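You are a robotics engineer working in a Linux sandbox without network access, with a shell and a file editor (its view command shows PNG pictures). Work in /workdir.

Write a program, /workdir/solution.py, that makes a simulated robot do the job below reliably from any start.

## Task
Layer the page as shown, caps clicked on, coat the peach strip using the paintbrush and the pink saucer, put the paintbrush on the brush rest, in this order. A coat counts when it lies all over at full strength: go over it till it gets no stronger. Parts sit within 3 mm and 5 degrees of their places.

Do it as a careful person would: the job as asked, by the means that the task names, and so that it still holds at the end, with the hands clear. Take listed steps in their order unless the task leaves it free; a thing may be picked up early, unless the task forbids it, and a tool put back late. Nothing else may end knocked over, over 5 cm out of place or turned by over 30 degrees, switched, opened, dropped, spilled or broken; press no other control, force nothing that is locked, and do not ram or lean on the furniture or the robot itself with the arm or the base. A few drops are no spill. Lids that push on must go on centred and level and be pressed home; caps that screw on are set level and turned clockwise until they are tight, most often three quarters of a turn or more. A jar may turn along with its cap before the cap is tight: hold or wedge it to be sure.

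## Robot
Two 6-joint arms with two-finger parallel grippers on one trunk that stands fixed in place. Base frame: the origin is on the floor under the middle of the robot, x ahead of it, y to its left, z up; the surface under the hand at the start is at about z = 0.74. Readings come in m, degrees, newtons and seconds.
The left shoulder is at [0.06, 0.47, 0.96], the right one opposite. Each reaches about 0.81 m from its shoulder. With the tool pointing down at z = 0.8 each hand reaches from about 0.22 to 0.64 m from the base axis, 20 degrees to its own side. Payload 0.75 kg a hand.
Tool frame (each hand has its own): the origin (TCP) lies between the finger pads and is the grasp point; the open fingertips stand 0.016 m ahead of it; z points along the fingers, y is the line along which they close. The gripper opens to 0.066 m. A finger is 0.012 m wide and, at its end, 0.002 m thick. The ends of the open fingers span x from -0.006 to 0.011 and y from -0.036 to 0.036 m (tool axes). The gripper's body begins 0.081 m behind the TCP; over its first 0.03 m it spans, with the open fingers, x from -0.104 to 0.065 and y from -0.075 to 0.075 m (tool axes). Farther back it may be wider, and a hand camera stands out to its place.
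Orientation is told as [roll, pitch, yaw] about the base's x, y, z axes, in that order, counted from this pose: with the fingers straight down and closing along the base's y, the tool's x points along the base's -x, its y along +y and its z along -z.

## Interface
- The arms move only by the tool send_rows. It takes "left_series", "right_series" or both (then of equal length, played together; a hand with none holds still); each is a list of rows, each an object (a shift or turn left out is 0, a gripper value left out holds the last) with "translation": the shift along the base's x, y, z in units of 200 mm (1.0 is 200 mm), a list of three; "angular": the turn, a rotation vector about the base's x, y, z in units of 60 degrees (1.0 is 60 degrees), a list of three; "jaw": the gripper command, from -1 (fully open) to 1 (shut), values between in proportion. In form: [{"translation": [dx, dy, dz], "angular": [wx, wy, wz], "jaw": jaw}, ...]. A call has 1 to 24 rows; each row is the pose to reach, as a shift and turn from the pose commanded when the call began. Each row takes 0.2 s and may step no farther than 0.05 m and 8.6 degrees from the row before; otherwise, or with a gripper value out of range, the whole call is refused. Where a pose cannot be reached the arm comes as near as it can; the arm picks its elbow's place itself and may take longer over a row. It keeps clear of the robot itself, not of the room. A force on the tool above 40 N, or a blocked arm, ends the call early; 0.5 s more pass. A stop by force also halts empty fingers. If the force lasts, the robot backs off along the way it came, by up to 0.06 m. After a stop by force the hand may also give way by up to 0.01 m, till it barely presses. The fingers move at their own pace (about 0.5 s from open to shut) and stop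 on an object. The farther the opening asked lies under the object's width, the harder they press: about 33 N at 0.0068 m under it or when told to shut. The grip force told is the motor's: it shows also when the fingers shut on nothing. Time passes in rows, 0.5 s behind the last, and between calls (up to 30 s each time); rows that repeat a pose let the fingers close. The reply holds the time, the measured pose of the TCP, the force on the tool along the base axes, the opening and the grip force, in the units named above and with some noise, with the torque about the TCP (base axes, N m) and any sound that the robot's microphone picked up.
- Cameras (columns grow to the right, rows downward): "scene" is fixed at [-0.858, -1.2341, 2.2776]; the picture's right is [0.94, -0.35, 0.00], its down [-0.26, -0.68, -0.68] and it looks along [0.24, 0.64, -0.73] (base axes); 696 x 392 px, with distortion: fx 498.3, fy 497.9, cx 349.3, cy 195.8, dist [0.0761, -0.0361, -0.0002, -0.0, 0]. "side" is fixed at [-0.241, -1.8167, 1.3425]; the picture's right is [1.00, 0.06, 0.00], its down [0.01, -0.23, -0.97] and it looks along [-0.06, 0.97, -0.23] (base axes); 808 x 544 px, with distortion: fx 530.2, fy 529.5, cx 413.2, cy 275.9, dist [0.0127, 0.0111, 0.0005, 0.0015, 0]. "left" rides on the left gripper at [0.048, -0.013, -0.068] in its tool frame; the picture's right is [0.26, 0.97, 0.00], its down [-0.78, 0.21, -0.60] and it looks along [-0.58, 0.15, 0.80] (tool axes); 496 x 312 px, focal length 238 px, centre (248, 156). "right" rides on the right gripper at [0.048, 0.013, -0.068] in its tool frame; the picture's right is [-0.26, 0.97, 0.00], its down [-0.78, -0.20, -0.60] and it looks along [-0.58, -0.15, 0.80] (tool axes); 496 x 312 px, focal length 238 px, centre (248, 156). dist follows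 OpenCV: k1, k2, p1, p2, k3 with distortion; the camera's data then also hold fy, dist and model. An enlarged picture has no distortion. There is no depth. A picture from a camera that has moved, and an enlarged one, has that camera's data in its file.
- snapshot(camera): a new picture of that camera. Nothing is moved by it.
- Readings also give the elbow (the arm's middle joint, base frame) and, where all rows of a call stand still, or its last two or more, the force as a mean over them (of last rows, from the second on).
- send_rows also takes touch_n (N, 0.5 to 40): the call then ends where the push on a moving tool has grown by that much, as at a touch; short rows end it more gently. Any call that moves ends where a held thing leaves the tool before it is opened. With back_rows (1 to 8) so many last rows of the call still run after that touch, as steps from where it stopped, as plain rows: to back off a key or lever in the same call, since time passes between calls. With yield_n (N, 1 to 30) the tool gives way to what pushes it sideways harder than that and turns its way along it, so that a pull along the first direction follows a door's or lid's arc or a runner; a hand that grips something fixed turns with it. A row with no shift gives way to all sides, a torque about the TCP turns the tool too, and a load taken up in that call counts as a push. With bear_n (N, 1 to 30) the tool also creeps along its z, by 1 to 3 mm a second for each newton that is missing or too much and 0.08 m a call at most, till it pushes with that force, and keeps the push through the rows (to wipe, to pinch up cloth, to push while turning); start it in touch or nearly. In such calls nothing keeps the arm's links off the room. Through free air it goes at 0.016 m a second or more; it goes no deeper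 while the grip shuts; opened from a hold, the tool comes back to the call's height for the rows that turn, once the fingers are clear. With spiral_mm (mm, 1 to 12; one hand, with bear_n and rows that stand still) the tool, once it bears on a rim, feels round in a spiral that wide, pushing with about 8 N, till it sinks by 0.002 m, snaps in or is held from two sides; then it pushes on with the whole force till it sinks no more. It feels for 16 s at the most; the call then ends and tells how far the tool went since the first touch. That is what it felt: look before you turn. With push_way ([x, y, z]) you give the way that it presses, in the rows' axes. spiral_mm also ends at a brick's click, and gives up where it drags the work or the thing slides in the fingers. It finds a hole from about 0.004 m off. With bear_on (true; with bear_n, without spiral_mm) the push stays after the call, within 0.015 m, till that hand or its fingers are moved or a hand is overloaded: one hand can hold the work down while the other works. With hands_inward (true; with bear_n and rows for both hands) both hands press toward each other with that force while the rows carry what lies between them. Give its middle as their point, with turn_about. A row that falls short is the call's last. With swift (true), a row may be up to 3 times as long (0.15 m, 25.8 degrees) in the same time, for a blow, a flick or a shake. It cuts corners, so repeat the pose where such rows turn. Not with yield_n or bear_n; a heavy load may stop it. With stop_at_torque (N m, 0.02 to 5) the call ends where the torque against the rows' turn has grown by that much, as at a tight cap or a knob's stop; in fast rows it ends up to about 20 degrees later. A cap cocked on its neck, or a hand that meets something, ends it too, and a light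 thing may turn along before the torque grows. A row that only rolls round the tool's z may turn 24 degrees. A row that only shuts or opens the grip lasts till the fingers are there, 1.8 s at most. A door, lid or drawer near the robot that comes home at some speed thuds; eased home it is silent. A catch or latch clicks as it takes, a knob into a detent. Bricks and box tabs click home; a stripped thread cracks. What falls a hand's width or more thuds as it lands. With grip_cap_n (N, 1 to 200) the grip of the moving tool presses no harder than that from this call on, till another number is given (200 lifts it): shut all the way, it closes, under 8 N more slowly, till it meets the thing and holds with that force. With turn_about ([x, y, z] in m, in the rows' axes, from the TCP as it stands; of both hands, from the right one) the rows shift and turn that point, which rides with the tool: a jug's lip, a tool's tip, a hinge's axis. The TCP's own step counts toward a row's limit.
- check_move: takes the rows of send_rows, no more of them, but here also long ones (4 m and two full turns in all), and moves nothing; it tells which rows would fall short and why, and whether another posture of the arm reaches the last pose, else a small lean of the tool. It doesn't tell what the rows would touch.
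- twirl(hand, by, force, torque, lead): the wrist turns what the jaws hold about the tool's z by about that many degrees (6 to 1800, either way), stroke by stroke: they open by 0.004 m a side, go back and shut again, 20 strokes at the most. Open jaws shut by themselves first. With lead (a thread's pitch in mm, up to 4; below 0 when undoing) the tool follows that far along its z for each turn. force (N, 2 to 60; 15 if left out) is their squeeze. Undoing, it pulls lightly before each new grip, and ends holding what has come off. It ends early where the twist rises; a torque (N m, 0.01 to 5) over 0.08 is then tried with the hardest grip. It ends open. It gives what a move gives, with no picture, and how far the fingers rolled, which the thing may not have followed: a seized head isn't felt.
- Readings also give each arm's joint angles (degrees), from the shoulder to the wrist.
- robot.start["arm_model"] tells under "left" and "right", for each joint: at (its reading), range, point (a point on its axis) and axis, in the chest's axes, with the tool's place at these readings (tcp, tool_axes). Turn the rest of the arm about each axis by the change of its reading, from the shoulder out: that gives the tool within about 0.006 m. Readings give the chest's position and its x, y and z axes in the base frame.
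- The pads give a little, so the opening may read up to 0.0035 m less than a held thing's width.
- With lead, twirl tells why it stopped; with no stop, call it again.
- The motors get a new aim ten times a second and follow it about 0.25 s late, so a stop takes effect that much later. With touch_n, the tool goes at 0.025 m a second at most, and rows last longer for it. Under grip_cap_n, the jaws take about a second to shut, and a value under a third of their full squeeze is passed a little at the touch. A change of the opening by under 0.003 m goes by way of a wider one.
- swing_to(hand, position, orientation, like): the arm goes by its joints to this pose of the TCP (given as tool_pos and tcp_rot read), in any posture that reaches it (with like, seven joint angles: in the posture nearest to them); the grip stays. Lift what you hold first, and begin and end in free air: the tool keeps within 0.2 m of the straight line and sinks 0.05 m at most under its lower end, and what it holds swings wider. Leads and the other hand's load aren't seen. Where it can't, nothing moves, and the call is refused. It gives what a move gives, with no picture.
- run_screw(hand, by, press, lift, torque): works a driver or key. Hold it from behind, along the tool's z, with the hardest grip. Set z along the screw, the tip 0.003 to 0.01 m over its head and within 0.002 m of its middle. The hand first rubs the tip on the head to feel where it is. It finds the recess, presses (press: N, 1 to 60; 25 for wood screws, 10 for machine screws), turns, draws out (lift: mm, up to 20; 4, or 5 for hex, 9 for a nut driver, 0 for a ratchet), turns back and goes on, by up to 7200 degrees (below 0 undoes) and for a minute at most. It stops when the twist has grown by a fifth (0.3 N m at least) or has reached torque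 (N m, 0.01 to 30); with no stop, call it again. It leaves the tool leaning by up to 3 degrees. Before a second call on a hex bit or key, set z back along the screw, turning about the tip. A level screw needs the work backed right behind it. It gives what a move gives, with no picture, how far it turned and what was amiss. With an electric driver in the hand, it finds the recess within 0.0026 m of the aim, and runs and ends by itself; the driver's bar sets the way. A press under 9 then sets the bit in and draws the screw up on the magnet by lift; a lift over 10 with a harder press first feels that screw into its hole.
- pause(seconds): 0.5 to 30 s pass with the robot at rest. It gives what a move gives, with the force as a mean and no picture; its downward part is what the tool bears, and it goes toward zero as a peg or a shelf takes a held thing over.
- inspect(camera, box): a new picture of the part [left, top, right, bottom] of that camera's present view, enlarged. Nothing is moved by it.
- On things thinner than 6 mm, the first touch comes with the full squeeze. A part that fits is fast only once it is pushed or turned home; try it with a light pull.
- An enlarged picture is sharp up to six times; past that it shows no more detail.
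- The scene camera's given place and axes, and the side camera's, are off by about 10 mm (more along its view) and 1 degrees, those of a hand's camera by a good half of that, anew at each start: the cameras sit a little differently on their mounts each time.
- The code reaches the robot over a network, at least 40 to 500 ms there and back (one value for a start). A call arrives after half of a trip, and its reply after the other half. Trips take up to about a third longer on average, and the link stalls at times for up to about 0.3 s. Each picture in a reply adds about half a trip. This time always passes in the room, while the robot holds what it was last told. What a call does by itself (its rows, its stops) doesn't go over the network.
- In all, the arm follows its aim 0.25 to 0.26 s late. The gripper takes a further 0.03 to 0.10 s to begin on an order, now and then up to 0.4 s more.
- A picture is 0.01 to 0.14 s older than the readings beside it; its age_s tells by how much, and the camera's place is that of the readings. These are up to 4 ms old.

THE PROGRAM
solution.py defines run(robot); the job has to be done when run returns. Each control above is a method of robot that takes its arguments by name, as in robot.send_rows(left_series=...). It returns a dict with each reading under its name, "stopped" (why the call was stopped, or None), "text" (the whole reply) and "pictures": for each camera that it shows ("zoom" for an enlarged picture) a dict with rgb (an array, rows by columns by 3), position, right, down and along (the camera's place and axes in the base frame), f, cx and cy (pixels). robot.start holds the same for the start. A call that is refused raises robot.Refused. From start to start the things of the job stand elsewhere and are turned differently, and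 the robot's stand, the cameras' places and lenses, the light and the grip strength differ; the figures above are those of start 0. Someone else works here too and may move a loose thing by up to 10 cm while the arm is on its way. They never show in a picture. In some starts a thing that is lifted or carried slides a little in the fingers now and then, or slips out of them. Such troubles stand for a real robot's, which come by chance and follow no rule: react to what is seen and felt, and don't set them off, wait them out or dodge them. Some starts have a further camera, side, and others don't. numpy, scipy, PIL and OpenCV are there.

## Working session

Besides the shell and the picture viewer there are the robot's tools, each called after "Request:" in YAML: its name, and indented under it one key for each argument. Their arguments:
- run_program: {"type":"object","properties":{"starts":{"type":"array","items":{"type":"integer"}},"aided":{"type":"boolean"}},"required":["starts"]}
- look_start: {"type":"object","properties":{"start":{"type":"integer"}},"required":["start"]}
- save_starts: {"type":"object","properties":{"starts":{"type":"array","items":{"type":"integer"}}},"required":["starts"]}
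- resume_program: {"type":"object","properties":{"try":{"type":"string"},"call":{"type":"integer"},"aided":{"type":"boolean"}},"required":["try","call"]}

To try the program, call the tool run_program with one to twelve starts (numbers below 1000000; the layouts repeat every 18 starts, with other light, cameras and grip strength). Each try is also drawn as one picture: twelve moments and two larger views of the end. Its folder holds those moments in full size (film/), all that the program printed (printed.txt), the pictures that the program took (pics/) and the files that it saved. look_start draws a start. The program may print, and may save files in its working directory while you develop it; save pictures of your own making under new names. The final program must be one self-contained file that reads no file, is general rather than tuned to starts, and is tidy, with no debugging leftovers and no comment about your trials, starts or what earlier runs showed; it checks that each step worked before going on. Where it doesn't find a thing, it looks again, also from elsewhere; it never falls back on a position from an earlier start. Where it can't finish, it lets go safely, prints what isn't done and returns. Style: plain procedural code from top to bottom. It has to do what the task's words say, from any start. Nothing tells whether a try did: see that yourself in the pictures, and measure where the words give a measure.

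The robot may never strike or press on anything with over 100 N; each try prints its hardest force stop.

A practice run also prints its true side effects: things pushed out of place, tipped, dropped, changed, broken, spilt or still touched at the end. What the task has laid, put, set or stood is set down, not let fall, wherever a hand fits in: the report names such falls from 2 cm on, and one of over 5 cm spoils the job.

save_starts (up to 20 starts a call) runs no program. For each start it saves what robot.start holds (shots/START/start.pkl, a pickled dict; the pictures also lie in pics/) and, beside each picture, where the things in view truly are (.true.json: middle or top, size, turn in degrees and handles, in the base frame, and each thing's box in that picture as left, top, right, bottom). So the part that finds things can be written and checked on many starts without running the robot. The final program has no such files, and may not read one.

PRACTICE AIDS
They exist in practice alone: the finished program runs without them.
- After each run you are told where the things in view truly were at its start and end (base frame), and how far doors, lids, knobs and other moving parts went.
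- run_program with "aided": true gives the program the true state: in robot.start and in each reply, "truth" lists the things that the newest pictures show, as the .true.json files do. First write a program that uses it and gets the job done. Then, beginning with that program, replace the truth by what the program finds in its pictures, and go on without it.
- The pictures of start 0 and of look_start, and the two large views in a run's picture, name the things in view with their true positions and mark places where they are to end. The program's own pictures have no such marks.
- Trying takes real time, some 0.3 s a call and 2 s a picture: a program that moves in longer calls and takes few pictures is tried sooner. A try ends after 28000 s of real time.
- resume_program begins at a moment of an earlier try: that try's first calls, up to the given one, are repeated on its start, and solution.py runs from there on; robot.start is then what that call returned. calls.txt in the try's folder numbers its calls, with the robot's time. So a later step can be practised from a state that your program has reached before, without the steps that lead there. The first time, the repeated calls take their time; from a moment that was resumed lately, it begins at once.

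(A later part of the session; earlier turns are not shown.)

```bash
cd /workdir; cat src/50_find.py src/80_caps.py
```

```text
# ---------------------------------------------------------------- finding things

def sight_line(view, pixel, heights, above):
    """Where the ray through this pixel first comes that near to the ground."""
    ray = view.eye[:3, :3] @ np.r_[(pixel - view.centre) / view.f, 1]
    points = view.eye[:3, 3] + np.arange(0.03, 0.6, 0.001)[:, None] * ray / norm(ray)
    low = np.flatnonzero(height_over(heights, points) < above)
    return points[low[0]] if len(low) else None


def floor(*without):
    """The height of what a thing may lie on."""
    return relief(*without, world.brush, world.saucer, *world.caps, *world.posts, *world.fixtures[1:])[0]


def on_table(place):
    return -0.28 < place[0] < 0.26 and -0.63 < place[1] < 0.6 and place[2] < 0.06


def brass_spots(view):
    """Places in this view where there may be a loose cap."""
    heights, brass = floor(), brassiness(view.rgb)
    around = cv2.medianBlur((brass.clip(0, 1) * 255).astype(np.uint8), 41) / 255
    mask = cv2.morphologyEx(np.uint8((brass > 0.42) & (brass > around + 0.1) & ~view.fingers), cv2.MORPH_CLOSE, np.ones((5, 5)))
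    _, _, stats, middles = cv2.connectedComponentsWithStats(mask)
    spots = []
    for (_, _, wide, high, area), middle in zip(stats[1:], middles[1:]):
        place = sight_line(view, middle, heights, 6.5 * MM)
        if place is not None and on_table(place) and min(norm(p.pose[:2, 3] - place[:2]) for p in world.posts) > 0.011:
            size = view.f * 0.014 / depth(view, place)
            if size > 8 and area > 0.15 * size ** 2 and max(wide, high) < 3 * size:
                spots.append(place)
    return spots


def face_shades(view, frame, height, radii):
    """The brightness of a cap's face on rings of these radii."""
    pixels = project(view, carry(frame, turned([(r, height) for r in radii])))
    return np.log(sample(view.rgb[..., 1], pixels) + 10).reshape(len(radii), -1)


def fit_cap(view, place):
    """The cap near that place, be it upright, lying or upside down; None if there is none."""
    grounds = np.unique(height_at(floor(), place + turned(((0, 0), (6, 0)), 8)))
    ray = (place - view.eye[:3, 3]) / norm(place - view.eye[:3, 3])
    attitudes = [(np.eye(3), 6, 0.5), (ry(np.pi), 6, 0.5)] + [(rz(a * DEG) @ ry(np.pi / 2), 7, 15) for a in range(0, 360, 30)]
    best, best_score = None, -np.inf
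    for ground, (rotation, height, turning) in product(grounds, attitudes):
        middle = place + ray * (ground + height * MM - place[2]) / ray[2]
        cap = body("cap", pose(middle, rotation), CAP, checked=True)
        fit = locate([view], cap, cap.pose, np.r_[4 * MM, 4 * MM, 0.7 * MM, DEG, DEG, turning * DEG], 13, pose(middle))
        cap.pose, cap.lost = fit.pose, not fit.seen
        facing = ray @ cap.pose[:3, 2]
        face = -6 if facing > 0 else 4.8
        rim = np.mean(np.ptp(face_shades(view, cap.pose, face, (6.1, 7, 7.9)), axis=0) > 0.08)
        flat = face_shades(view, cap.pose, face, (4.7, 5.4))
        inner = face_shades(view, cap.pose, face, (2.4, 3, 3.3, 3.6))
        hole = np.mean(flat.min(0) - inner.min(0) > 0.1 + 2 * np.ptp(flat, axis=0))
        score = fit.share + 0.15 * rim + np.clip(1.5 * facing, -0.5, 0.5) * (hole - 0.35) - 0.35 * np.clip(-1.5 * facing, 0, 0.5)
        if score > best_score and (rotation[2, 2] > -0.5 or hole > 0.5):
            best, best_score = cap, score
    return None if best.lost else best


def likely_poses(views, kind, length, width, height, count):
    """Where a level bar of that size and kind stands out best in the views."""
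    cell, half = 0.002, 340
    xs = ys = cell * np.arange(-half, half)
    rows = abs(xs) < 0.3
    total, weight = np.zeros((2, len(xs), len(ys)), np.float32)
    for view in views:
        top, shown = from_above(view, xs[rows], ys, height)
        near = shown / (((xs[rows, None] - view.eye[0, 3]) ** 2 + (ys - view.eye[1, 3]) ** 2 + 0.02) ** 3).astype(np.float32)
        top = top @ np.float32(CUES[kind])
        total[rows] += near * (abs(top - cv2.blur(top, (7, 7))) if kind == "black" else top)
        weight[rows] += near
    image = np.where(weight > 0, total / (weight + 1e-9), total.sum() / (weight.sum() + 1e-9)).astype(np.float32)
    long, wide, found = round(length / cell), round(width / cell), []
    for yaw in np.arange(0, np.pi, 4 * DEG) if length > width else [0]:
        to_board = cv2.getRotationMatrix2D((half, half), yaw / DEG, 1)
        level = cv2.warpAffine(image, to_board, image.shape, flags=cv2.WARP_INVERSE_MAP | cv2.INTER_LINEAR, borderMode=cv2.BORDER_REPLICATE)
        sides, ends = cv2.blur(level, (3, long)), cv2.blur(level, (wide, 3))
        sides = np.maximum(np.roll(sides, wide // 2 + 4, 1), np.roll(sides, -(wide // 2) - 4, 1))
        ends = np.maximum(np.roll(ends, long // 2 + 4, 0), np.roll(ends, -(long // 2) - 4, 0))
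        score = cv2.blur(level, (wide, long)) - 0.8 * sides - 0.2 * ends
        for _ in range(count):
            _, best, _, (column, row) = cv2.minMaxLoc(score)
            cv2.circle(score, (column, row), 15, -np.inf, -1)
            found.append((best, pose(rz(yaw) @ [xs[row], ys[column], height], rz(yaw))))
    poses = []
    for _, frame in sorted(found, key=lambda pair: -pair[0]):
        if on_table(frame[:3, 3]) and all(norm(frame[:3, 3] - other[:3, 3]) > 0.03 for other in poses):
            poses.append(frame)
    return poses[:count]


def lay_flat(brush):
    """A brush that is seen about flat on level ground, its rest or the supports, lies exactly so."""
    axis = np.linspace([-0.09, 0, 0], [0.09, 0, 0], 7)
    grounds = height_at(floor(), carry(brush.pose, axis))
    heights = [(grounds[0] + 6.8 * MM, 1.2 * DEG)] * int(np.ptp(grounds) < MM) + [(seat[2, 3], 0) for seat in (ON_REST, ON_SUPPORTS) if lies_on(brush, seat)]
    for height, slope in heights:
        flat = brush_pose([*brush.pose[:2, 3], height], bearing(brush.pose[:, 0]), slope)
        if norm(carry(flat, axis) - carry(brush.pose, axis)).max() < 0.007:
            brush.pose = flat


def lies_on(brush, seat):
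    supports = np.array([[-0.046, 0, 0], [0.044, 0, 0]])
    return (abs(carry(brush.pose, supports) - carry(seat, supports)) < [0.025, 0.008, 0.007]).all()


def hue_shares(views, strip, frame):
    """How much of a strip's face at that pose has the right hue in these views, piece by piece along it."""
    shares, (low, high) = [], STRIP_WARMTH[strip.kind]
    for x in np.linspace(-0.086, 0.086, 8):
        piece = carry(frame, block((0.024, STRIP_WIDTH[strip.kind] - 0.008, 0), 0.004) + [x, 0, LAYER])
        red, _, blue = np.vstack([colours(view, piece) for view in views]).T + 5
        hues = np.log(red / blue)
        shares += [np.mean((hues > low) & (hues < high))] if len(hues) else []
    return np.array(shares or [0])


def low_edge(strip, frame):
    """The middle of the strip's lower long edge, in its own frame."""
    return pose([0, -np.sign(frame[2, 1]) * STRIP_WIDTH[strip.kind] / 2, 0])


def edge_gap(strip, frame, heights):
    """How high the lower edge of a strip at that pose is over the ground there or close by."""
    lines = [np.linspace([-0.1, y, 0], [0.1, y, 0], 11) for y in (-4 * MM, 0, 4 * MM)]
    edge = frame @ low_edge(strip, frame)
    return min((np.median(edge[2, 3] + edge[2, 0] * line[:, 0] - height_at(heights, carry(edge, line))) for line in lines), key=abs)


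def fit_aslant(strip, views, frame, heights):
    """Fit a strip that leans on something, with its lower edge on the ground."""
    frame = shifted(frame, -edge_gap(strip, frame, heights) * UP)
    pivot = pose((frame @ low_edge(strip, frame))[:3, 3], rz(bearing(frame[:, 0])))
    return locate(views, strip, frame, np.r_[4 * MM, 4 * MM, 0.2 * MM, 12 * DEG, DEG, 2 * DEG], 9, pivot)


def strip_fits(strip, views):
    """Fits of a strip to the views: where it stands out, where it was, and on posts or supports, flat or on edge."""
    frames = [frame for height in (0.016, 0.034)
              for frame in likely_poses(views, strip.kind, STRIP_LENGTH, STRIP_WIDTH[strip.kind], height, 5)]
    frames = [pose(frame[:3, 3] - LAYER * UP, rz(wrap(bearing(frame[:, 0]), np.pi))) for frame in frames]
    frames += [pose([0, y, PAGE_TOP + 2 * LAYER]) for y in (-POST_Y, 0, POST_Y)] + [pose([0, y, PAGE_TOP]) for _, y in SUPPLY]
    fits, heights, doubt = [], floor(strip), np.r_[8 * MM, 6 * MM, 8 * MM, 10 * DEG, 4 * DEG, 4 * DEG]
    for frame, roll in product(frames + [strip.pose], (0, -20, 20, -35, 35)):
        if hue_shares(views, strip, frame).mean() > 0.6:
            fit = locate(views, strip, frame @ pose(rotation=rx(roll * DEG)), doubt, 13)
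            fit = locate(views, strip, fit.pose, doubt / 2, 6)
            if tilt(fit.pose) > ASLANT:
                fit = fit_aslant(strip, views, fit.pose, heights)
            fit.count *= (hue_shares(views, strip, fit.pose).min() - 0.35) / (0.1 + norm((fit.pose - strip.pose)[:2, 3])) / (2 + tilt(fit.pose))
            fits += [fit] * int(edge_gap(strip, fit.pose, heights) > -0.005)
    return fits


def find(thing, views):
    """Seek a strip, the brush or the saucer all over these views."""
    if thing is world.brush:
        doubt = np.r_[12 * MM, 5 * MM, 8 * MM, 5 * DEG, 8 * DEG, 4 * DEG]
        fits = [locate(views, thing, frame @ pose(rotation=rz(way)), doubt, 13)
                for frame in likely_poses(views, "handle", 0.19, 0.012, 0.024, 3) for way in (0, np.pi)]
    elif thing is world.saucer:
        doubt = np.r_[8 * MM, 8 * MM, 5 * MM, 8 * DEG, 8 * DEG, 0.1 * DEG]
        fits = [locate(views, thing, shifted(frame, -4 * MM * UP), doubt, 13)
                for frame in likely_poses(views, "paint", 0.056, 0.056, 0.018, 1)]
    else:
        fits = strip_fits(thing, views)
    twins = [other for other in things() if other.kind == thing.kind and other is not thing]
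    fits = [fit for fit in fits if fit.seen and fit.count > 0 and all(norm(twin.pose[:2, 3] - fit.pose[:2, 3]) > 0.025 for twin in twins)]
    if fits:
        thing.pose, thing.lost = max(fits, key=lambda fit: fit.count).pose, False
        if thing is world.brush:
            lay_flat(thing)
    return bool(fits)


def nearer_arm(place):
    return min(world.left, world.right, key=lambda arm: norm(place[:2] - arm.shoulder[:2]))


def look_at(arm, place, distance, way=0):
    """A picture from that far off, as steep as can be, with the hand turned by about way degrees.

    An empty hand looks between its fingers, a full one past them.
    """
    ray = arm.mount[:3, :3] @ [0.5, -0.4, 1] if arm.held else np.array([0, 0, 0.016]) - arm.mount[:3, 3]
    aim = pose(-arm.mount[:3, 3] - distance * ray / norm(ray))
    arm.jaw = arm.jaw if arm.held else WIDEST
    heights, points, outward = relief(arm.held)[-1], laden_hand(arm), bearing(place - arm.shoulder)
    for yaw, pitch in sorted(product(range(-150, 151, 30), range(-25, 40, 10)), key=lambda pair: abs(pair[0] - way) / 5 + pair[1]):
        tool = hand_pose(place, outward + yaw * DEG, pitch * DEG) @ aim
        if slack(arm, tool) > 0 and height_over(heights, carry(tool, points)).min() > 0.01:
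            break
    else:
        tool = within_reach(arm, hand_pose(place + distance * UP, outward))
    make_way(arm)
    travel(arm, tool)
    view = look(arm)
    sight(view)
    return view


def look_around(place):
    return [look_at(nearer_arm(place), place + [0, by, 0], 0.27, way) for by, way in ((0, 0), (0.08, 60), (-0.08, -60))]


def seek(thing):
    """Find a lost thing again: around its last place, or else anywhere on the table."""
    if thing.lost and not find(thing, look_around(thing.pose[:3, 3])):
        if not any(find(thing, tour(arm)) for arm in (world.right, world.left)):
            raise Trouble("the %s isn't to be found" % NAMES[thing.kind])


def loose_caps():
    return [cap for cap in world.caps if all(post.cap is not cap for post in world.posts)]


def note_caps(views):
    """Note where the views show brass that isn't accounted for, the most often seen first."""
    spots = np.array([spot for view in views for spot in brass_spots(view)])
    for near in sorted((spots[norm(spots - spot) < 0.012] for spot in spots), key=len, reverse=True):
        place = np.median(near, axis=0)
        if all(norm(cap.pose[:2, 3] - place[:2]) > 0.013 for cap in world.caps):
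            world.caps.append(body("cap", pose(place), CAP, checked=False))


def check_cap(cap):
    """Look closely at what seems to be a cap. It is put right or struck off."""
    place = cap.pose[:3, 3]
    arm, found = nearer_arm(place), None
    spots = [spot for spot in brass_spots(look_at(arm, place, 0.16)) if norm(spot - place) < 0.02]
    world.caps.remove(cap)
    if spots:
        place = min(spots, key=lambda spot: norm(spot - place))
        found = fit_cap(look(arm, place), place)
    if found and all(norm(other.pose[:3, 3] - found.pose[:3, 3]) > 0.008 for other in world.caps if other.checked):
        world.caps.append(found)


# ---------------------------------------------------------------- the caps

CAP_PITCHES = (0, 10, 20, 27, 34, 40, 45, -15, -30)
CAP_OPENINGS, CAP_RELEASE = (0.03, 0.023), 0.021


def cap_grasp(middle, yaw, pitch, above):
    """The tool's pose on an upright cap, with the fingertips that far above its bottom."""
    return grasp(middle + (above / 2 + 0.5 * MM) * UP, yaw, pitch * DEG, middle[2] - 6 * MM + above)


def turn_to_cap(arm, middle, pitch, above, widths, heights):
    """The best heading and opening of the hand at an upright cap."""
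    plans = []
    for width, yaw in product(widths, range(-150, 151, 15)):
        tool = cap_grasp(middle, bearing(middle - arm.shoulder) + yaw * DEG, pitch, above)
        score = ease(arm, tool, hand_points(width), heights) - abs(yaw) / 400 + 50 * (width - widths[0])
        plans.append(Record(score=score, arm=arm, tool=tool, width=width, pitch=pitch, above=above))
    return best(plans)


def ways_to_seat(post):
    """How the arms could hold a cap on this post, the best way first."""
    heights, middle = relief(post), post.pose[:3, 3] + 6 * MM * UP
    ways = [turn_to_cap(arm, middle, pitch, above, [CAP_RELEASE], heights)
            for arm, pitch, above in product((world.right, world.left), CAP_PITCHES[:-2], (3.5 * MM, 5 * MM))]
    for way in filter(None, ways):
        way.score -= (way.pitch / 40) ** 2 + 150 * way.above
    return sorted(filter(None, ways), key=lambda way: -way.score)


def plan_seating(cap, ways):
    """The best way to take this cap straight to its post, or None."""
    heights, plans = relief(cap), []
    for way in ways if tilt(cap.pose) < 20 * DEG else ():
        plan = turn_to_cap(way.arm, cap.pose[:3, 3], way.pitch, way.above, CAP_OPENINGS, heights)
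        if plan:
            plan.score, plan.thing, plan.way = plan.score + way.score, cap, way
            plans.append(plan)
    return best(plans)


def free_spots(heights, arms, count=8):
    """Places on the bare board with room for a cap and the fingers, as near to these arms as can be."""
    ring = turned(((0, 0), (12, 0)), 8)
    spots = [np.array([x, y, BOARD_TOP]) for x, y in product(np.arange(-0.13, 0.131, 0.02), np.arange(-0.4, 0.401, 0.02))]
    spots = [spot for spot in spots if (abs(height_at(heights[::len(ROOMS) - 1], spot + ring) - BOARD_TOP) < MM).all()]
    return sorted(spots, key=lambda spot: max(abs(norm(spot[:2] - arm.shoulder[:2]) - 0.45) for arm in arms))[:count]


def takes_for_standing(arm, cap, heights):
    """Ways to grip a cap, each with the hand's pitch at which it is then set down nearer to upright.

    Where something stands in the way, the fingers take it a little to one side, or less deep.
    """
    middle, axis, takes = cap.pose[:3, 3], cap.pose[:3, 2], []
    if axis[2] > 0.5:
        for pitch, above, aside in product(CAP_PITCHES, (3 * MM, 5.5 * MM), turned(((0, 0), (2.5, 0)), 4)[3:]):
            plan = turn_to_cap(arm, middle + aside, pitch, above, CAP_OPENINGS, heights)
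            if plan:
                plan.score -= 120 * (above - 3 * MM + norm(aside))
                takes.append((plan, pitch))
        return takes
    lying = axis[2] > -0.5
    yaws = bearing(axis) + np.arange(4) * np.pi / 2 if lying else np.arange(0, 360, 20) * DEG
    asides = np.outer([0, 2, 4, -2], axis) * MM if lying else turned(((0, 0), (2.5, 0)), 4)[3:]
    for yaw, pitch, width, aside, above in product(yaws, (-42, -34, -25, -15, 0, 20, 30, 40, 48), CAP_OPENINGS, asides, (0, 2 * MM)):
        tool = grasp(middle + aside, yaw, pitch * DEG, middle[2] - 5 * MM + above)
        score = ease(arm, tool, hand_points(width), heights) + 50 * (width - CAP_OPENINGS[0]) - 120 * norm(aside) - 250 * above
        plan = Record(score=score, tool=tool, width=width, pitch=pitch)
        way = round(-axis @ rz(yaw)[:, 0]) if lying else np.sign(pitch)
        takes += [(plan, pitch - way * by) for by in (0, 65, 75, 85) if -42 <= pitch - way * by <= 48 and score > -np.inf]
    return takes


def plan_standing(cap, seater):
    """The best way to turn a cap toward upright, or to bring it where that arm can get at it; None if there is none."""
    heights, plans = relief(cap), []
    for arm in (world.right, world.left):
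        takes = takes_for_standing(arm, cap, heights)
        takes = sorted(takes, key=lambda take: take[0].score + abs(take[0].pitch - take[1]) / 25, reverse=True)[:12]
        for spot, (plan, pitch), yaw in product(free_spots(heights, (arm, seater)), takes, range(-120, 121, 30)):
            tool = hand_pose(spot, bearing(spot - arm.shoulder) + yaw * DEG, pitch * DEG)
            held = tool @ inverse(plan.tool) @ cap.pose
            lowest = min(carry(held, CAP)[:, 2].min(), carry(tool, FINGER_TIP)[:, 2].min())
            tool = shifted(tool, np.r_[spot[:2] - held[:2, 3], BOARD_TOP + 1.5 * MM - lowest])
            score = plan.score + ease(arm, tool, hand_points(CAP_OPENINGS[-1]), heights) - abs(yaw) / 400 - (pitch / 60) ** 2
            score += abs(plan.pitch - pitch) / 25 - 8 * max(norm(spot[:2] - seater.shoulder[:2]), 0.5)
            plans.append(Record(score=score, arm=arm, thing=cap, tool=plan.tool, width=plan.width, goal=tool))
    return best(plans)


def aim_cap(arm, seat, post):
    """The tool's pose with the held cap in its seat, from one picture of both the cap and the post.

    A picture tells little of how far off the cap is, so along the line of sight the place where it was gripped counts more.
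    """
    gripped = (where(arm) @ inverse(arm.source.grip))[:3, 3]
    view = see_held(arm)
    ray, gap = arm.held.pose[:3, 3] - view.eye[:3, 3], gripped - arm.held.pose[:3, 3]
    arm.grip = inverse(shifted(arm.held.pose, 0.7 * ray * (ray[:2] @ gap[:2]) / (ray[:2] @ ray[:2]))) @ where(arm)
    fit = locate([view], post, post.pose, np.r_[MM, MM, 0.5 * MM, np.full(3, 0.1 * DEG)], 13)
    return shifted(seat @ arm.grip, (fit.pose - post.pose)[:3, 3] * (fit.share > 0.5))


def clicked():
    return [sound for sound in world.sounds if sound in ("snap", "pop")][-1:] == ["snap"]


def seat_cap(plan, post):
    """Take a cap and press it on the post. Once it is down it isn't lifted again, for it may hold without a click."""
    arm, cap = plan.arm, plan.thing
    take(plan)
    seat = pose(post.pose[:3, 3] + 6 * MM * UP, plan.way.tool[:3, :3] @ arm.grip[:3, :3].T)
    for _ in range(3):
        travel(arm, within_reach(arm, shifted(seat @ arm.grip, 0.022 * UP)))
        goal = aim_cap(arm, seat, post)
        if slack(arm, goal) < -DEG or height_over(relief(cap, post)[0], carry(goal, hand_points(opening(arm)))).min() < 0:
            break
        if settle(arm, shifted(goal, 0.011 * UP), points=carry(inverse(arm.grip), [-6 * MM * UP])) > 2.5 * MM:
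            continue
        world.sounds = []
        move(arm, shifted(goal, 0.004 * UP), step=0.003)
        press(arm, goal, 12)
        down = where(arm)[2, 3] < goal[2, 3] + 0.004
        ease_off(arm)
        if down or clicked():
            let_go(arm, CAP_RELEASE)
            cap.pose, cap.lost = seat, not clicked()
            if cap.lost:
                raise Setback("a cap doesn't click on its post")
            post.cap = cap
            return
        move(arm, shifted(where(arm), 0.015 * UP), step=0.005)
    world.failures.append(plan.way.tool)
    raise Setback("a cap doesn't go on its post")


def bears_cap(view, post):
    inside = fill(np.zeros(view.fingers.shape, np.uint8), view, carry(shifted(post.pose, 6 * MM * UP), CAP)) & ~view.fingers > 0
    return np.sum(brassiness(view.rgb)[inside] > 0.35) >= 0.35 * inside.sum()


def press_home(post, way):
    """Press on a cap that has been left on its post with the tips of the shut fingers, harder each time, till it clicks."""
    arm, corners = way.arm, carry(way.tool, FINGER_TIP[::2])
    goal = shifted(way.tool, post.pose[:3, 3] + 0.012 * UP - corners[corners[:, 2] < corners[:, 2].min() + MM].mean(0))
    arm.jaw, world.sounds = 0, []
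    for force in (14, 20, 26):
        travel(arm, shifted(goal, 0.022 * UP))
        sight(look(arm))
        settle(arm, shifted(goal, 0.012 * UP), points=FINGER_TIP)
        move(arm, shifted(goal, 0.005 * UP), step=0.003)
        press(arm, goal, force)
        let_go(arm, 0)
        if clicked():
            return
    print("A cap is on its post and has been pressed, but without a click.")


def stock_caps():
    """Look closely at all that may be a cap, and search the table if that leaves none."""
    for cap in loose_caps():
        if cap.lost:
            world.caps.remove(cap)
            note_caps(look_around(cap.pose[:3, 3]))
    for arm in (None, world.right, world.left, world.right):
        if arm:
            note_caps(tour(arm))
        for cap in loose_caps():
            if not cap.checked:
                check_cap(cap)
        if loose_caps():
            return
    raise Trouble("no more caps are to be found")


def cap_post(post):
    """Put a cap on this post. Where no upright cap is in easy reach, one is first stood up or brought nearer."""
    ways = ways_to_seat(post)
    if not ways:
        raise Trouble("a post is out of reach")
    for cap in loose_caps():
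        if cap.lost and norm(cap.pose[:2, 3] - post.pose[:2, 3]) < 0.02 and bears_cap(look_at(ways[0].arm, post.pose[:3, 3], 0.14), post):
            press_home(post, ways[0])
            cap.pose, cap.lost, post.cap = shifted(post.pose, 6 * MM * UP), False, cap
            return
    for margin in (0.5, 0.5, 0.5, 0.9, 0.9, 3, 3):
        stock_caps()
        caps = sorted(loose_caps(), key=lambda cap: tilt(cap.pose) + norm(cap.pose[:2, 3] - ways[0].arm.shoulder[:2]))
        plan = best(plan_seating(cap, [way for way in ways if way.score > ways[0].score - margin][:10]) for cap in caps)
        if plan:
            return seat_cap(plan, post)
        plan = next(filter(None, (plan_standing(cap, ways[0].arm) for cap in caps)), None)
        if plan:
            take(plan)
            set_down(plan.arm, plan.goal, CAP_OPENINGS[-1])
            plan.thing.checked = False
    raise Trouble("the caps that are left can't be gripped")
```

```bash
cd /workdir; cat src/40_calibration.py | sed -n 1,400p; cat dev/v2.py
```

```text
# ---------------------------------------------------------------- calibration

BOARD_BROWN = np.array([1.22, 1, 0.835])
TOUR = {"left": ((-0.12, 0.36, 0.22, 0, -15), (-0.14, 0.25, 0.20, 0, -10), (-0.13, 0.10, 0.13, 35, 5), (-0.07, 0.14, 0.13, -50, 15),
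                 (0.0, 0.04, 0.22, -25, 0), (-0.08, 0.02, 0.12, -45, 30), (-0.14, 0.02, 0.2, -15, -15)),
        "right": ((-0.13, -0.05, 0.22, 10, -12), (-0.13, -0.06, 0.11, -20, 5), (-0.07, -0.07, 0.12, 50, 25),
                  (0.08, -0.12, 0.2, 25, -10), (0.02, -0.26, 0.2, 80, -20), (0.08, -0.38, 0.22, 0, -20),
                  (-0.13, -0.42, 0.22, 0, -20), (-0.17, -0.47, 0.18, 60, -25), (-0.13, -0.24, 0.22, 0, -20))}


def find_board(view, cast):
    """Match the pattern of page and strips to a view with that warm a cast. Returns the move from where it was expected."""
    cell = 0.005
    xs, ys = np.arange(-0.4, 0.9, cell), np.arange(-0.9, 0.9, cell)
    top, shown = from_above(view, xs, ys, PAGE_TOP)
    red, green, blue = cv2.split(cv2.blur(top, (3, 3)) * [1 - cast, 1, 1 + cast])
    level = np.median(green[shown]) if shown.any() else 128
    classes = np.dstack([blue - red > 8, (blue > level) & (abs(red - blue) < 0.16 * red),
                         (green < level) & (red > blue) & (red < 1.75 * blue)])
    classes = ((classes - 0.4) * shown[..., None]).astype(np.float32)
    best = (-np.inf, None)
    for yaw in np.arange(-18, 19, 3) * DEG:
        pattern = np.zeros((110, 190, 3), np.float32)
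        layers = [(world.board, (0, 0, 0.4)), (world.page, (0, 1, 0))]
        for thing, weight in layers + [(s, (2 * (s.kind == "blue"), 0, 0)) for s in world.strips]:
            cells = carry(pose(rotation=rz(yaw)) @ thing.pose, thing.points)[:, 1::-1] / cell + [95, 55]
            cv2.fillConvexPoly(pattern, cv2.convexHull(cells.round().astype(np.int32)), weight)
        _, score, _, (column, row) = cv2.minMaxLoc(cv2.matchTemplate(classes, pattern, cv2.TM_CCORR))
        if score > best[0]:
            best = (score, pose([xs[row + 55], ys[column + 95], 0], rz(yaw)))
    return best[1]


def landmarks():
    loose = (world.left.held, world.right.held)
    return [world.board, world.page] + [s for s in world.strips if s.kind != "black" and not s.lost and s not in loose]


def sight(view, reach=6, doubt=spread(3, 1), least=60, share=0.35):
    """Find the camera's true pose from the landmarks, and calibrate the arm anew with it."""
    fit = align([(view, thing) for thing in landmarks()], view.eye, doubt, reach, [world.board, world.page, *world.strips])
    if fit.count < least or fit.share < share:
        return False
    unsure = np.linalg.inv(fit.information / 4 + np.diag(doubt ** -2))
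    view.arm.sightings.append((view.q, inverse(fit.moved) @ view.eye, unsure))
    calibrate(view.arm)
    place_view(view)
    return True


def calibrate(arm):
    """Fit the joints' offsets, the shoulder's place and the camera's mount to all sightings, the newest above all."""
    weights = [np.linalg.inv(np.linalg.cholesky(unsure + np.diag(spread(0.5, 0.12) ** 2)))
               for _, _, unsure in arm.sightings[:-1]]
    weights.append(np.linalg.inv(np.linalg.cholesky(arm.sightings[-1][2] + np.diag(spread(0.15, 0.06) ** 2))))
    height = arm.base[2] - TABLE_HEIGHT

    seen_mount, mount_weight = arm.seen_mount

    def misses(x):
        mount = seen_mount @ nudge(x[9:])
        found = [weight @ difference(eye, shifted(forward(arm.side, q + x[:6]), x[6:9]) @ mount)
                 for (q, eye, _), weight in zip(arm.sightings, weights)]
        return np.r_[np.concatenate(found), x[:6] / (3 * DEG), (x[8] - height) / 0.005, mount_weight @ x[9:]]

    x, trust = np.r_[arm.offsets, arm.shoulder, difference(seen_mount, arm.mount)], np.ones(6 * len(weights) + 13)
    for _ in range(6):
        now = misses(x)
        slopes = np.array([misses(x + step) - now for step in np.eye(len(x)) * 1e-5]).T / 1e-5
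        step = np.linalg.lstsq(slopes * trust[:, None], -now * trust, rcond=None)[0]
        x = x + step
        trust[:-13] = np.repeat((1 + (misses(x)[:-13].reshape(-1, 6) ** 2).sum(1) / 20) ** -0.5, 6)
        if abs(step).max() < 1e-4 and trust.min() > 0.7:
            break
    arm.offsets, arm.shoulder, arm.mount = x[:6], x[6:9], seen_mount @ nudge(x[9:])


def fit_mount(arm, views):
    """Find where the camera sits on the hand from the outlines of the fingers at several openings."""
    best = None
    for shift in np.vstack([np.zeros(3), np.eye(3), -np.eye(3)]) * 8 * MM:
        arm.mount = shifted(arm.told_mount, shift)
        pairs = [(place_view(view), body("finger", view.tool, finger_points(view.width, side, FINGER_TIP, FINGER_WAIST)))
                 for view in views for side in (-1, 1)]
        fit = align(pairs, views[0].eye, spread(8, 0.7), 30)
        if best is None or fit.count > best[0].count:
            best = (fit, inverse(views[0].tool) @ inverse(fit.moved) @ views[0].eye)
        if fit.share > 0.85:
            break
    fit, arm.mount = best
    arm.seen_mount = (arm.mount, np.linalg.cholesky(fit.information + np.diag(spread(8, 0.7) ** -2)).T)
    return fit.share > 0.7


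def find_self(arm, view):
    """A sighting for an arm that isn't calibrated yet."""
    expected = view.eye
    if arm.sightings and sight(view, 13, spread(20, 3), 80, 0.65):
        return True
    for cast in (0, 0.08, -0.08):
        view.eye = expected
        view.eye = inverse(find_board(view, cast)) @ expected
        if sight(view, 13, spread(30, 6), 150, 0.8):
            return True
    return False


def balance_colours(arm, views):
    """Take the colour cast out of this camera's pictures, going by the brown of the board's long edges."""
    edges = np.array(list(product((-0.135, 0.135), np.arange(-0.4, 0.4, 0.01), [BOARD_TOP])))
    seen = np.vstack([colours(view, edges) for view in views]) + 1
    gains = np.float32(BOARD_BROWN / np.median(seen / seen[:, 1:2], axis=0))
    arm.balance = arm.balance * gains
    for view in views:
        view.rgb, view.cues = view.rgb * gains, {}


def tour(arm):
    """Views of this arm's half of the table, from several sides."""
    make_way(arm)
    arm.jaw, views = arm.jaw if arm.held else WIDEST, []
    for x, y, z, yaw, pitch in TOUR[arm.name]:
        travel(arm, within_reach(arm, hand_pose([x, y, z], yaw * DEG, pitch * DEG)))
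        views.append(look(arm))
        find_self(arm, views[-1])
    return [place_view(view) for view in views]


def calibrate_arm(arm):
    """Find the board and the arm's own errors. Returns the views taken on the way."""
    make_way(arm)
    for ahead, across in ((0.27, 0.42), (0.33, 0.42), (0.27, 0.28), (0.33, 0.55), (0.22, 0.5)):
        travel(arm, hand_pose(arm.shoulder + [ahead, across * arm.side, 0.0]))
        views = []
        for width in (0.012, 0.038, WIDEST):
            set_jaw(arm, width)
            views.append(look(arm))
        if fit_mount(arm, views) and find_self(arm, place_view(views[-1])):
            break
    else:
        raise Trouble("the %s camera doesn't find the board" % arm.name)
    views = [place_view(view) for view in views[-1:] + tour(arm)]
    if len(arm.sightings) < 4:
        raise Trouble("the %s camera loses sight of the board" % arm.name)
    balance_colours(arm, views)
    return views
from v import *
ims=[]
for a in sys.argv[1:]:
    r,n=a.split(':'); v=wv(r,int(n)); im=draw(v,[t for t in [world.board,world.page]+world.strips],sc=1); ims.append(im)
show(ims,3)
```

```bash
cd /workdir; cat src/15_things.py src/90_job.py
```

```text
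# ---------------------------------------------------------------- the things

def block(size, spacing=0.02):
    """Points on the top and bottom of a box that stands on its origin."""
    xs, ys = (np.linspace(-side / 2, side / 2, 2 + int(side / spacing)) for side in size[:2])
    return np.array([(x, y, z) for x in xs for y in ys for z in (0, size[2])])


def turned(profile, sides=24):
    """Points of a round thing, from pairs of radius and height in mm."""
    angles = np.arange(sides) * 2 * np.pi / sides
    return np.array([(r * np.cos(a), r * np.sin(a), z) for r, z in profile for a in angles]) * MM


def rod(sections):
    """Points of a thing along x, from its sections: place, half width and half height in mm."""
    angles = np.arange(12) * np.pi / 6
    return np.array([(x, wide * np.cos(a), high * np.sin(a)) for x, wide, high in sections for a in angles]) * MM


def body(kind, frame, points, **more):
    return Record(kind=kind, pose=frame, points=points, lost=False, **more)


BOARD_TOP, PAGE_TOP, LAYER = 0.009, 0.021, 0.004
POST_X, POST_Y, POST_FREE = 0.086, 0.040, 0.008
STRIP_LENGTH, ASLANT = 0.2, 13 * DEG
STRIP_WIDTH = {"blue": 0.056, "black": 0.036, "peach": 0.058}
STRIP_WARMTH = {"blue": (-2, -0.08), "black": (-0.18, 0.22), "peach": (0.1, 0.67)}
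WIDTH = {"cap": 0.014, "brush": 0.0105, **STRIP_WIDTH}
NAMES = {"brush": "paintbrush", "saucer": "saucer", "cap": "cap", **{kind: kind + " strip" for kind in STRIP_WIDTH}}
SUPPLY = (("blue", -0.15), ("blue", 0.225), ("black", 0.305), ("black", 0.375), ("peach", 0.138))
LAYERS = (("blue", (-POST_Y, POST_Y)), ("black", (-POST_Y, POST_Y)), ("peach", (0.0,)))
POSTS = ((1, 1, 2), (1, -1, 2), (-1, 1, 2), (-1, -1, 2), (1, 0, 3), (-1, 0, 3))
CAP = turned(((6.8, -6), (6.8, 4.5), (6, 5.4), (4, 6.2), (1, 6.6)))
HANDLE = rod([(x, r, r) for x, r in ((-96, 3.5), (-80, 4.4), (-60, 5.3), (-40, 5.9), (-20, 6.3), (0, 6.5), (20, 6.4), (45, 5.7))])
FERRULE = rod(((58, 5.8, 5), (82, 9.4, 2.9), (95.5, 10.5, 2.3)))
BRISTLES = rod(((96, 10.5, 2.2), (105, 11.7, 2.2), (118, 11.8, 0.5)))
BRUSH = np.vstack([HANDLE, FERRULE, BRISTLES])
BRUSH_TIP = np.array([0.118, 0, 0])
ON_REST, ON_SUPPORTS = pose([-0.024, -0.235, 0.030]), pose([-0.008, SUPPLY[0][1], 0.0265])
SAUCER = turned(((34, -6), (40, 6.5)))
POOL = turned(((33.6, 2.7),), 36)
PARTS = {"brush": (("handle", HANDLE), ("ferrule", FERRULE), ("bristles", BRISTLES)), "saucer": (("paint", POOL),)}
LEAFLET_FOOT, LEAFLET_SLOPE, LEAFLET_SIDE, LEAFLET_TOP = 0.18, 2.0, 0.36, 0.28

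FINGER_TIP = np.array([[-1.2, 0, 16], [-1.2, 2, 16], [8.4, 0, 16], [8.4, 1.6, 16]]) * MM
FINGER_WAIST = np.array([[-11.4, 2.8, -12], [-11.4, 12, -12], [13.9, 2.8, -12], [13.9, 14.1, -12]]) * MM
FINGER_ROOT = np.array([[-21, 4, -36], [-21, 24, -36], [19.5, 4, -36], [19.5, 25, -36],
                        [-28, 4, -56], [-28, 27, -56], [26, 4, -56], [26, 27, -56]]) * MM
PAD_MIDDLE = 3.6 * MM
HAND_BODY = np.vstack([block((0.169, 0.15, 0.03)) + [-0.0195, 0, -0.111], block((0.13, 0.11, 0.06)) + [0, 0, -0.2],
                       block((0.02, 0.05, 0.02)) + [0.048, 0, -0.081]])

CELL, CORNER, CELLS = 0.002, np.array([-0.5, -0.9]), np.array([550, 900])
ROOMS = np.array([0, 2, 4, 6, 10, 14]) * MM


def lay_out_board():
    world.board = body("board", pose(), block((0.3, 0.84, BOARD_TOP), 0.08))
    world.page = body("page", pose([0, -0.0015, PAGE_TOP]), block((0.21, 0.143, 0), 0.05))
    world.strips = [body(kind, pose([0, y, PAGE_TOP]), block((STRIP_LENGTH, STRIP_WIDTH[kind], LAYER), 0.012))
                    for kind, y in SUPPLY]
    world.posts = [body("post", pose([x * POST_X, y * POST_Y, PAGE_TOP + layers * LAYER]),
                        turned(((2.5, -4), (2.5, 4.5), (1, 7.6)), 12), cap=None) for x, y, layers in POSTS]
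    boxes = [((0, 0), (0.214, 0.149, PAGE_TOP))]
    boxes += [(np.multiply(corner, place), size) for corner in product((-1, 1), (-1, 1))
              for place, size in (((0.088, 0.078), (0.027, 0.009, 0.017)), ((0.111, 0.056), (0.009, 0.027, 0.017)))]
    boxes += [((x, y), (0.01, STRIP_WIDTH[kind] - 0.02, PAGE_TOP)) for kind, y in SUPPLY for x in (-0.052, 0.052)]
    boxes += [((x, ON_REST[1, 3] + y), (0.011, wide, high)) for x in (-0.07, 0.02)
              for y, wide, high in ((0, 0.04, 0.025), (-0.016, 0.008, 0.033), (0.016, 0.008, 0.033))]
    world.fixtures = [body("block", pose([x, y, 0]), block(size, 1)) for (x, y), size in boxes]
    world.caps, world.brush, world.saucer = [], body("brush", ON_REST, BRUSH), body("saucer", ON_REST, SAUCER)
    world.brush.lost = world.saucer.lost = True


def things():
    known = [world.board, *world.fixtures, *world.posts, *world.strips, *world.caps, world.brush, world.saucer]
    return [thing for thing in known if not thing.lost]


def solids(*without):
    return [thing for thing in things() if thing.kind in ("board", "block", *STRIP_WIDTH) and thing not in without]


def finger_points(width, side, *parts):
    return (np.vstack(parts) + [0, width / 2, 0]) * [1, side, 1]


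def hand_points(width):
    """Points all over the hand; those far from the fingertips stand out by a margin."""
    sections = np.vstack([np.linspace(FINGER_TIP, FINGER_WAIST, 9), np.linspace(FINGER_WAIST, FINGER_ROOT[:4], 4)[1:],
                          FINGER_ROOT[None, 4:]])
    finger = np.concatenate([sections, (sections[:, :2] + sections[:, 2:]) / 2], axis=1).reshape(-1, 3)
    return np.vstack([finger_points(width, -1, finger), finger_points(width, 1, finger), HAND_BODY + [0, 0, 4 * MM]])


def cells(points):
    return np.clip(np.round((np.asarray(points)[..., :2] - CORNER) / CELL), 0, CELLS - 1).astype(np.int32)


def relief(*without, more=()):
    """Maps of how high things stand over the table, with the things widened by each of ROOMS."""
    parts = []
    for thing in [*things(), *more]:
        if thing not in without:
            points, plan = carry(thing.pose, thing.points), thing.points[:, :2]
            aslant = thing.kind in STRIP_WIDTH and tilt(thing.pose) > DEG
            xs = np.unique(plan[:, 0]) if aslant or thing.kind == "brush" else (-1, 1)
            ys = np.unique(plan[:, 1]) if aslant else (-1, 1)
            parts += [points[((plan >= low) & (plan <= high)).all(1)]
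                      for low, high in zip(product(xs[:-1], ys[:-1]), product(xs[1:], ys[1:]))]
    heights = np.zeros(CELLS, np.float32)
    for part in sorted(parts, key=lambda part: part[:, 2].max()):
        cv2.fillConvexPoly(heights, cv2.convexHull(cells(part)[:, ::-1].copy()), float(part[:, 2].max()))
    xs, ys = (CORNER[i] + CELL * np.arange(CELLS[i]) for i in (0, 1))
    leaflet = np.outer(np.clip((xs - LEAFLET_FOOT) * LEAFLET_SLOPE, 0, LEAFLET_TOP), abs(ys) < LEAFLET_SIDE)
    heights = np.maximum(heights, leaflet, dtype=np.float32)
    discs = [cv2.getStructuringElement(cv2.MORPH_ELLIPSE, (2 * round(r / CELL) + 1,) * 2) for r in ROOMS]
    return np.array([cv2.dilate(heights, disc) for disc in discs])


def height_at(heights, points):
    at = cells(points)
    return heights[..., at[..., 0], at[..., 1]]


def height_over(heights, points):
    return points[..., 2] - height_at(heights, points)


def room(heights, points):
    """How far these points could shift sideways without meeting anything; negative where they already do."""
    return ROOMS[(height_over(heights, points) > 0).all(-1)].max(initial=-1)


# ---------------------------------------------------------------- the job

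def set_up(robot):
    world.robot, world.reply, world.sounds, world.failures = robot, robot.start, [], []
    world.bare, world.rounds = None, 0
    world.left, world.right = make_arm("left", -1), make_arm("right", 1)
    lay_out_board()
    for arm in (world.left, world.right):
        swing(arm, told_joints(arm))


def survey():
    views = calibrate_arm(world.right)
    find(world.brush, views)
    find(world.saucer, views)
    note_caps(views + calibrate_arm(world.left))


def clear_brush():
    seek(world.brush)
    if not lies_on(world.brush, ON_REST):
        move_brush_aside()


def check_page():
    """See that every post has its cap, and cap it anew if not."""
    park(world.right)
    watch_page()
    sight(look(world.left))
    views = {side: look(world.left, [side * POST_X, 0, 0.04], 0.15) for side in (1, -1)}
    for post in filter(lambda post: post.cap, world.posts):
        if not bears_cap(views[np.sign(post.pose[0, 3])], post):
            post.cap.lost, post.cap = True, None
    for post in filter(lambda post: not post.cap, world.posts):
        cap_post(post)


def withdraw():
    for arm in (world.right, world.left):
        put_back(arm)
        park(arm)


def run(robot):
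    set_up(robot)
    steps = [("finding the things", survey), ("getting the paintbrush out of the way", clear_brush)]
    steps += [("laying the %s layer" % kind, lay_layer, level) for level, (kind, _) in enumerate(LAYERS)]
    steps += [("capping post %d" % number, cap_post, post) for number, post in enumerate(world.posts, 1)]
    steps += [("checking the page", check_page), ("coating the peach strip", coat_strip), ("laying the paintbrush on its rest", rest_brush)]
    try:
        while steps:
            keep_trying(*steps[0][1:])
            steps.pop(0)
    except (Trouble, robot.Refused) as trouble:
        print("Stopped: %s. Not done: %s." % (trouble, "; ".join(step[0] for step in steps)))
    try:
        keep_trying(withdraw)
    except (Trouble, robot.Refused) as trouble:
        print("The arms are not drawn back: %s." % trouble)
```

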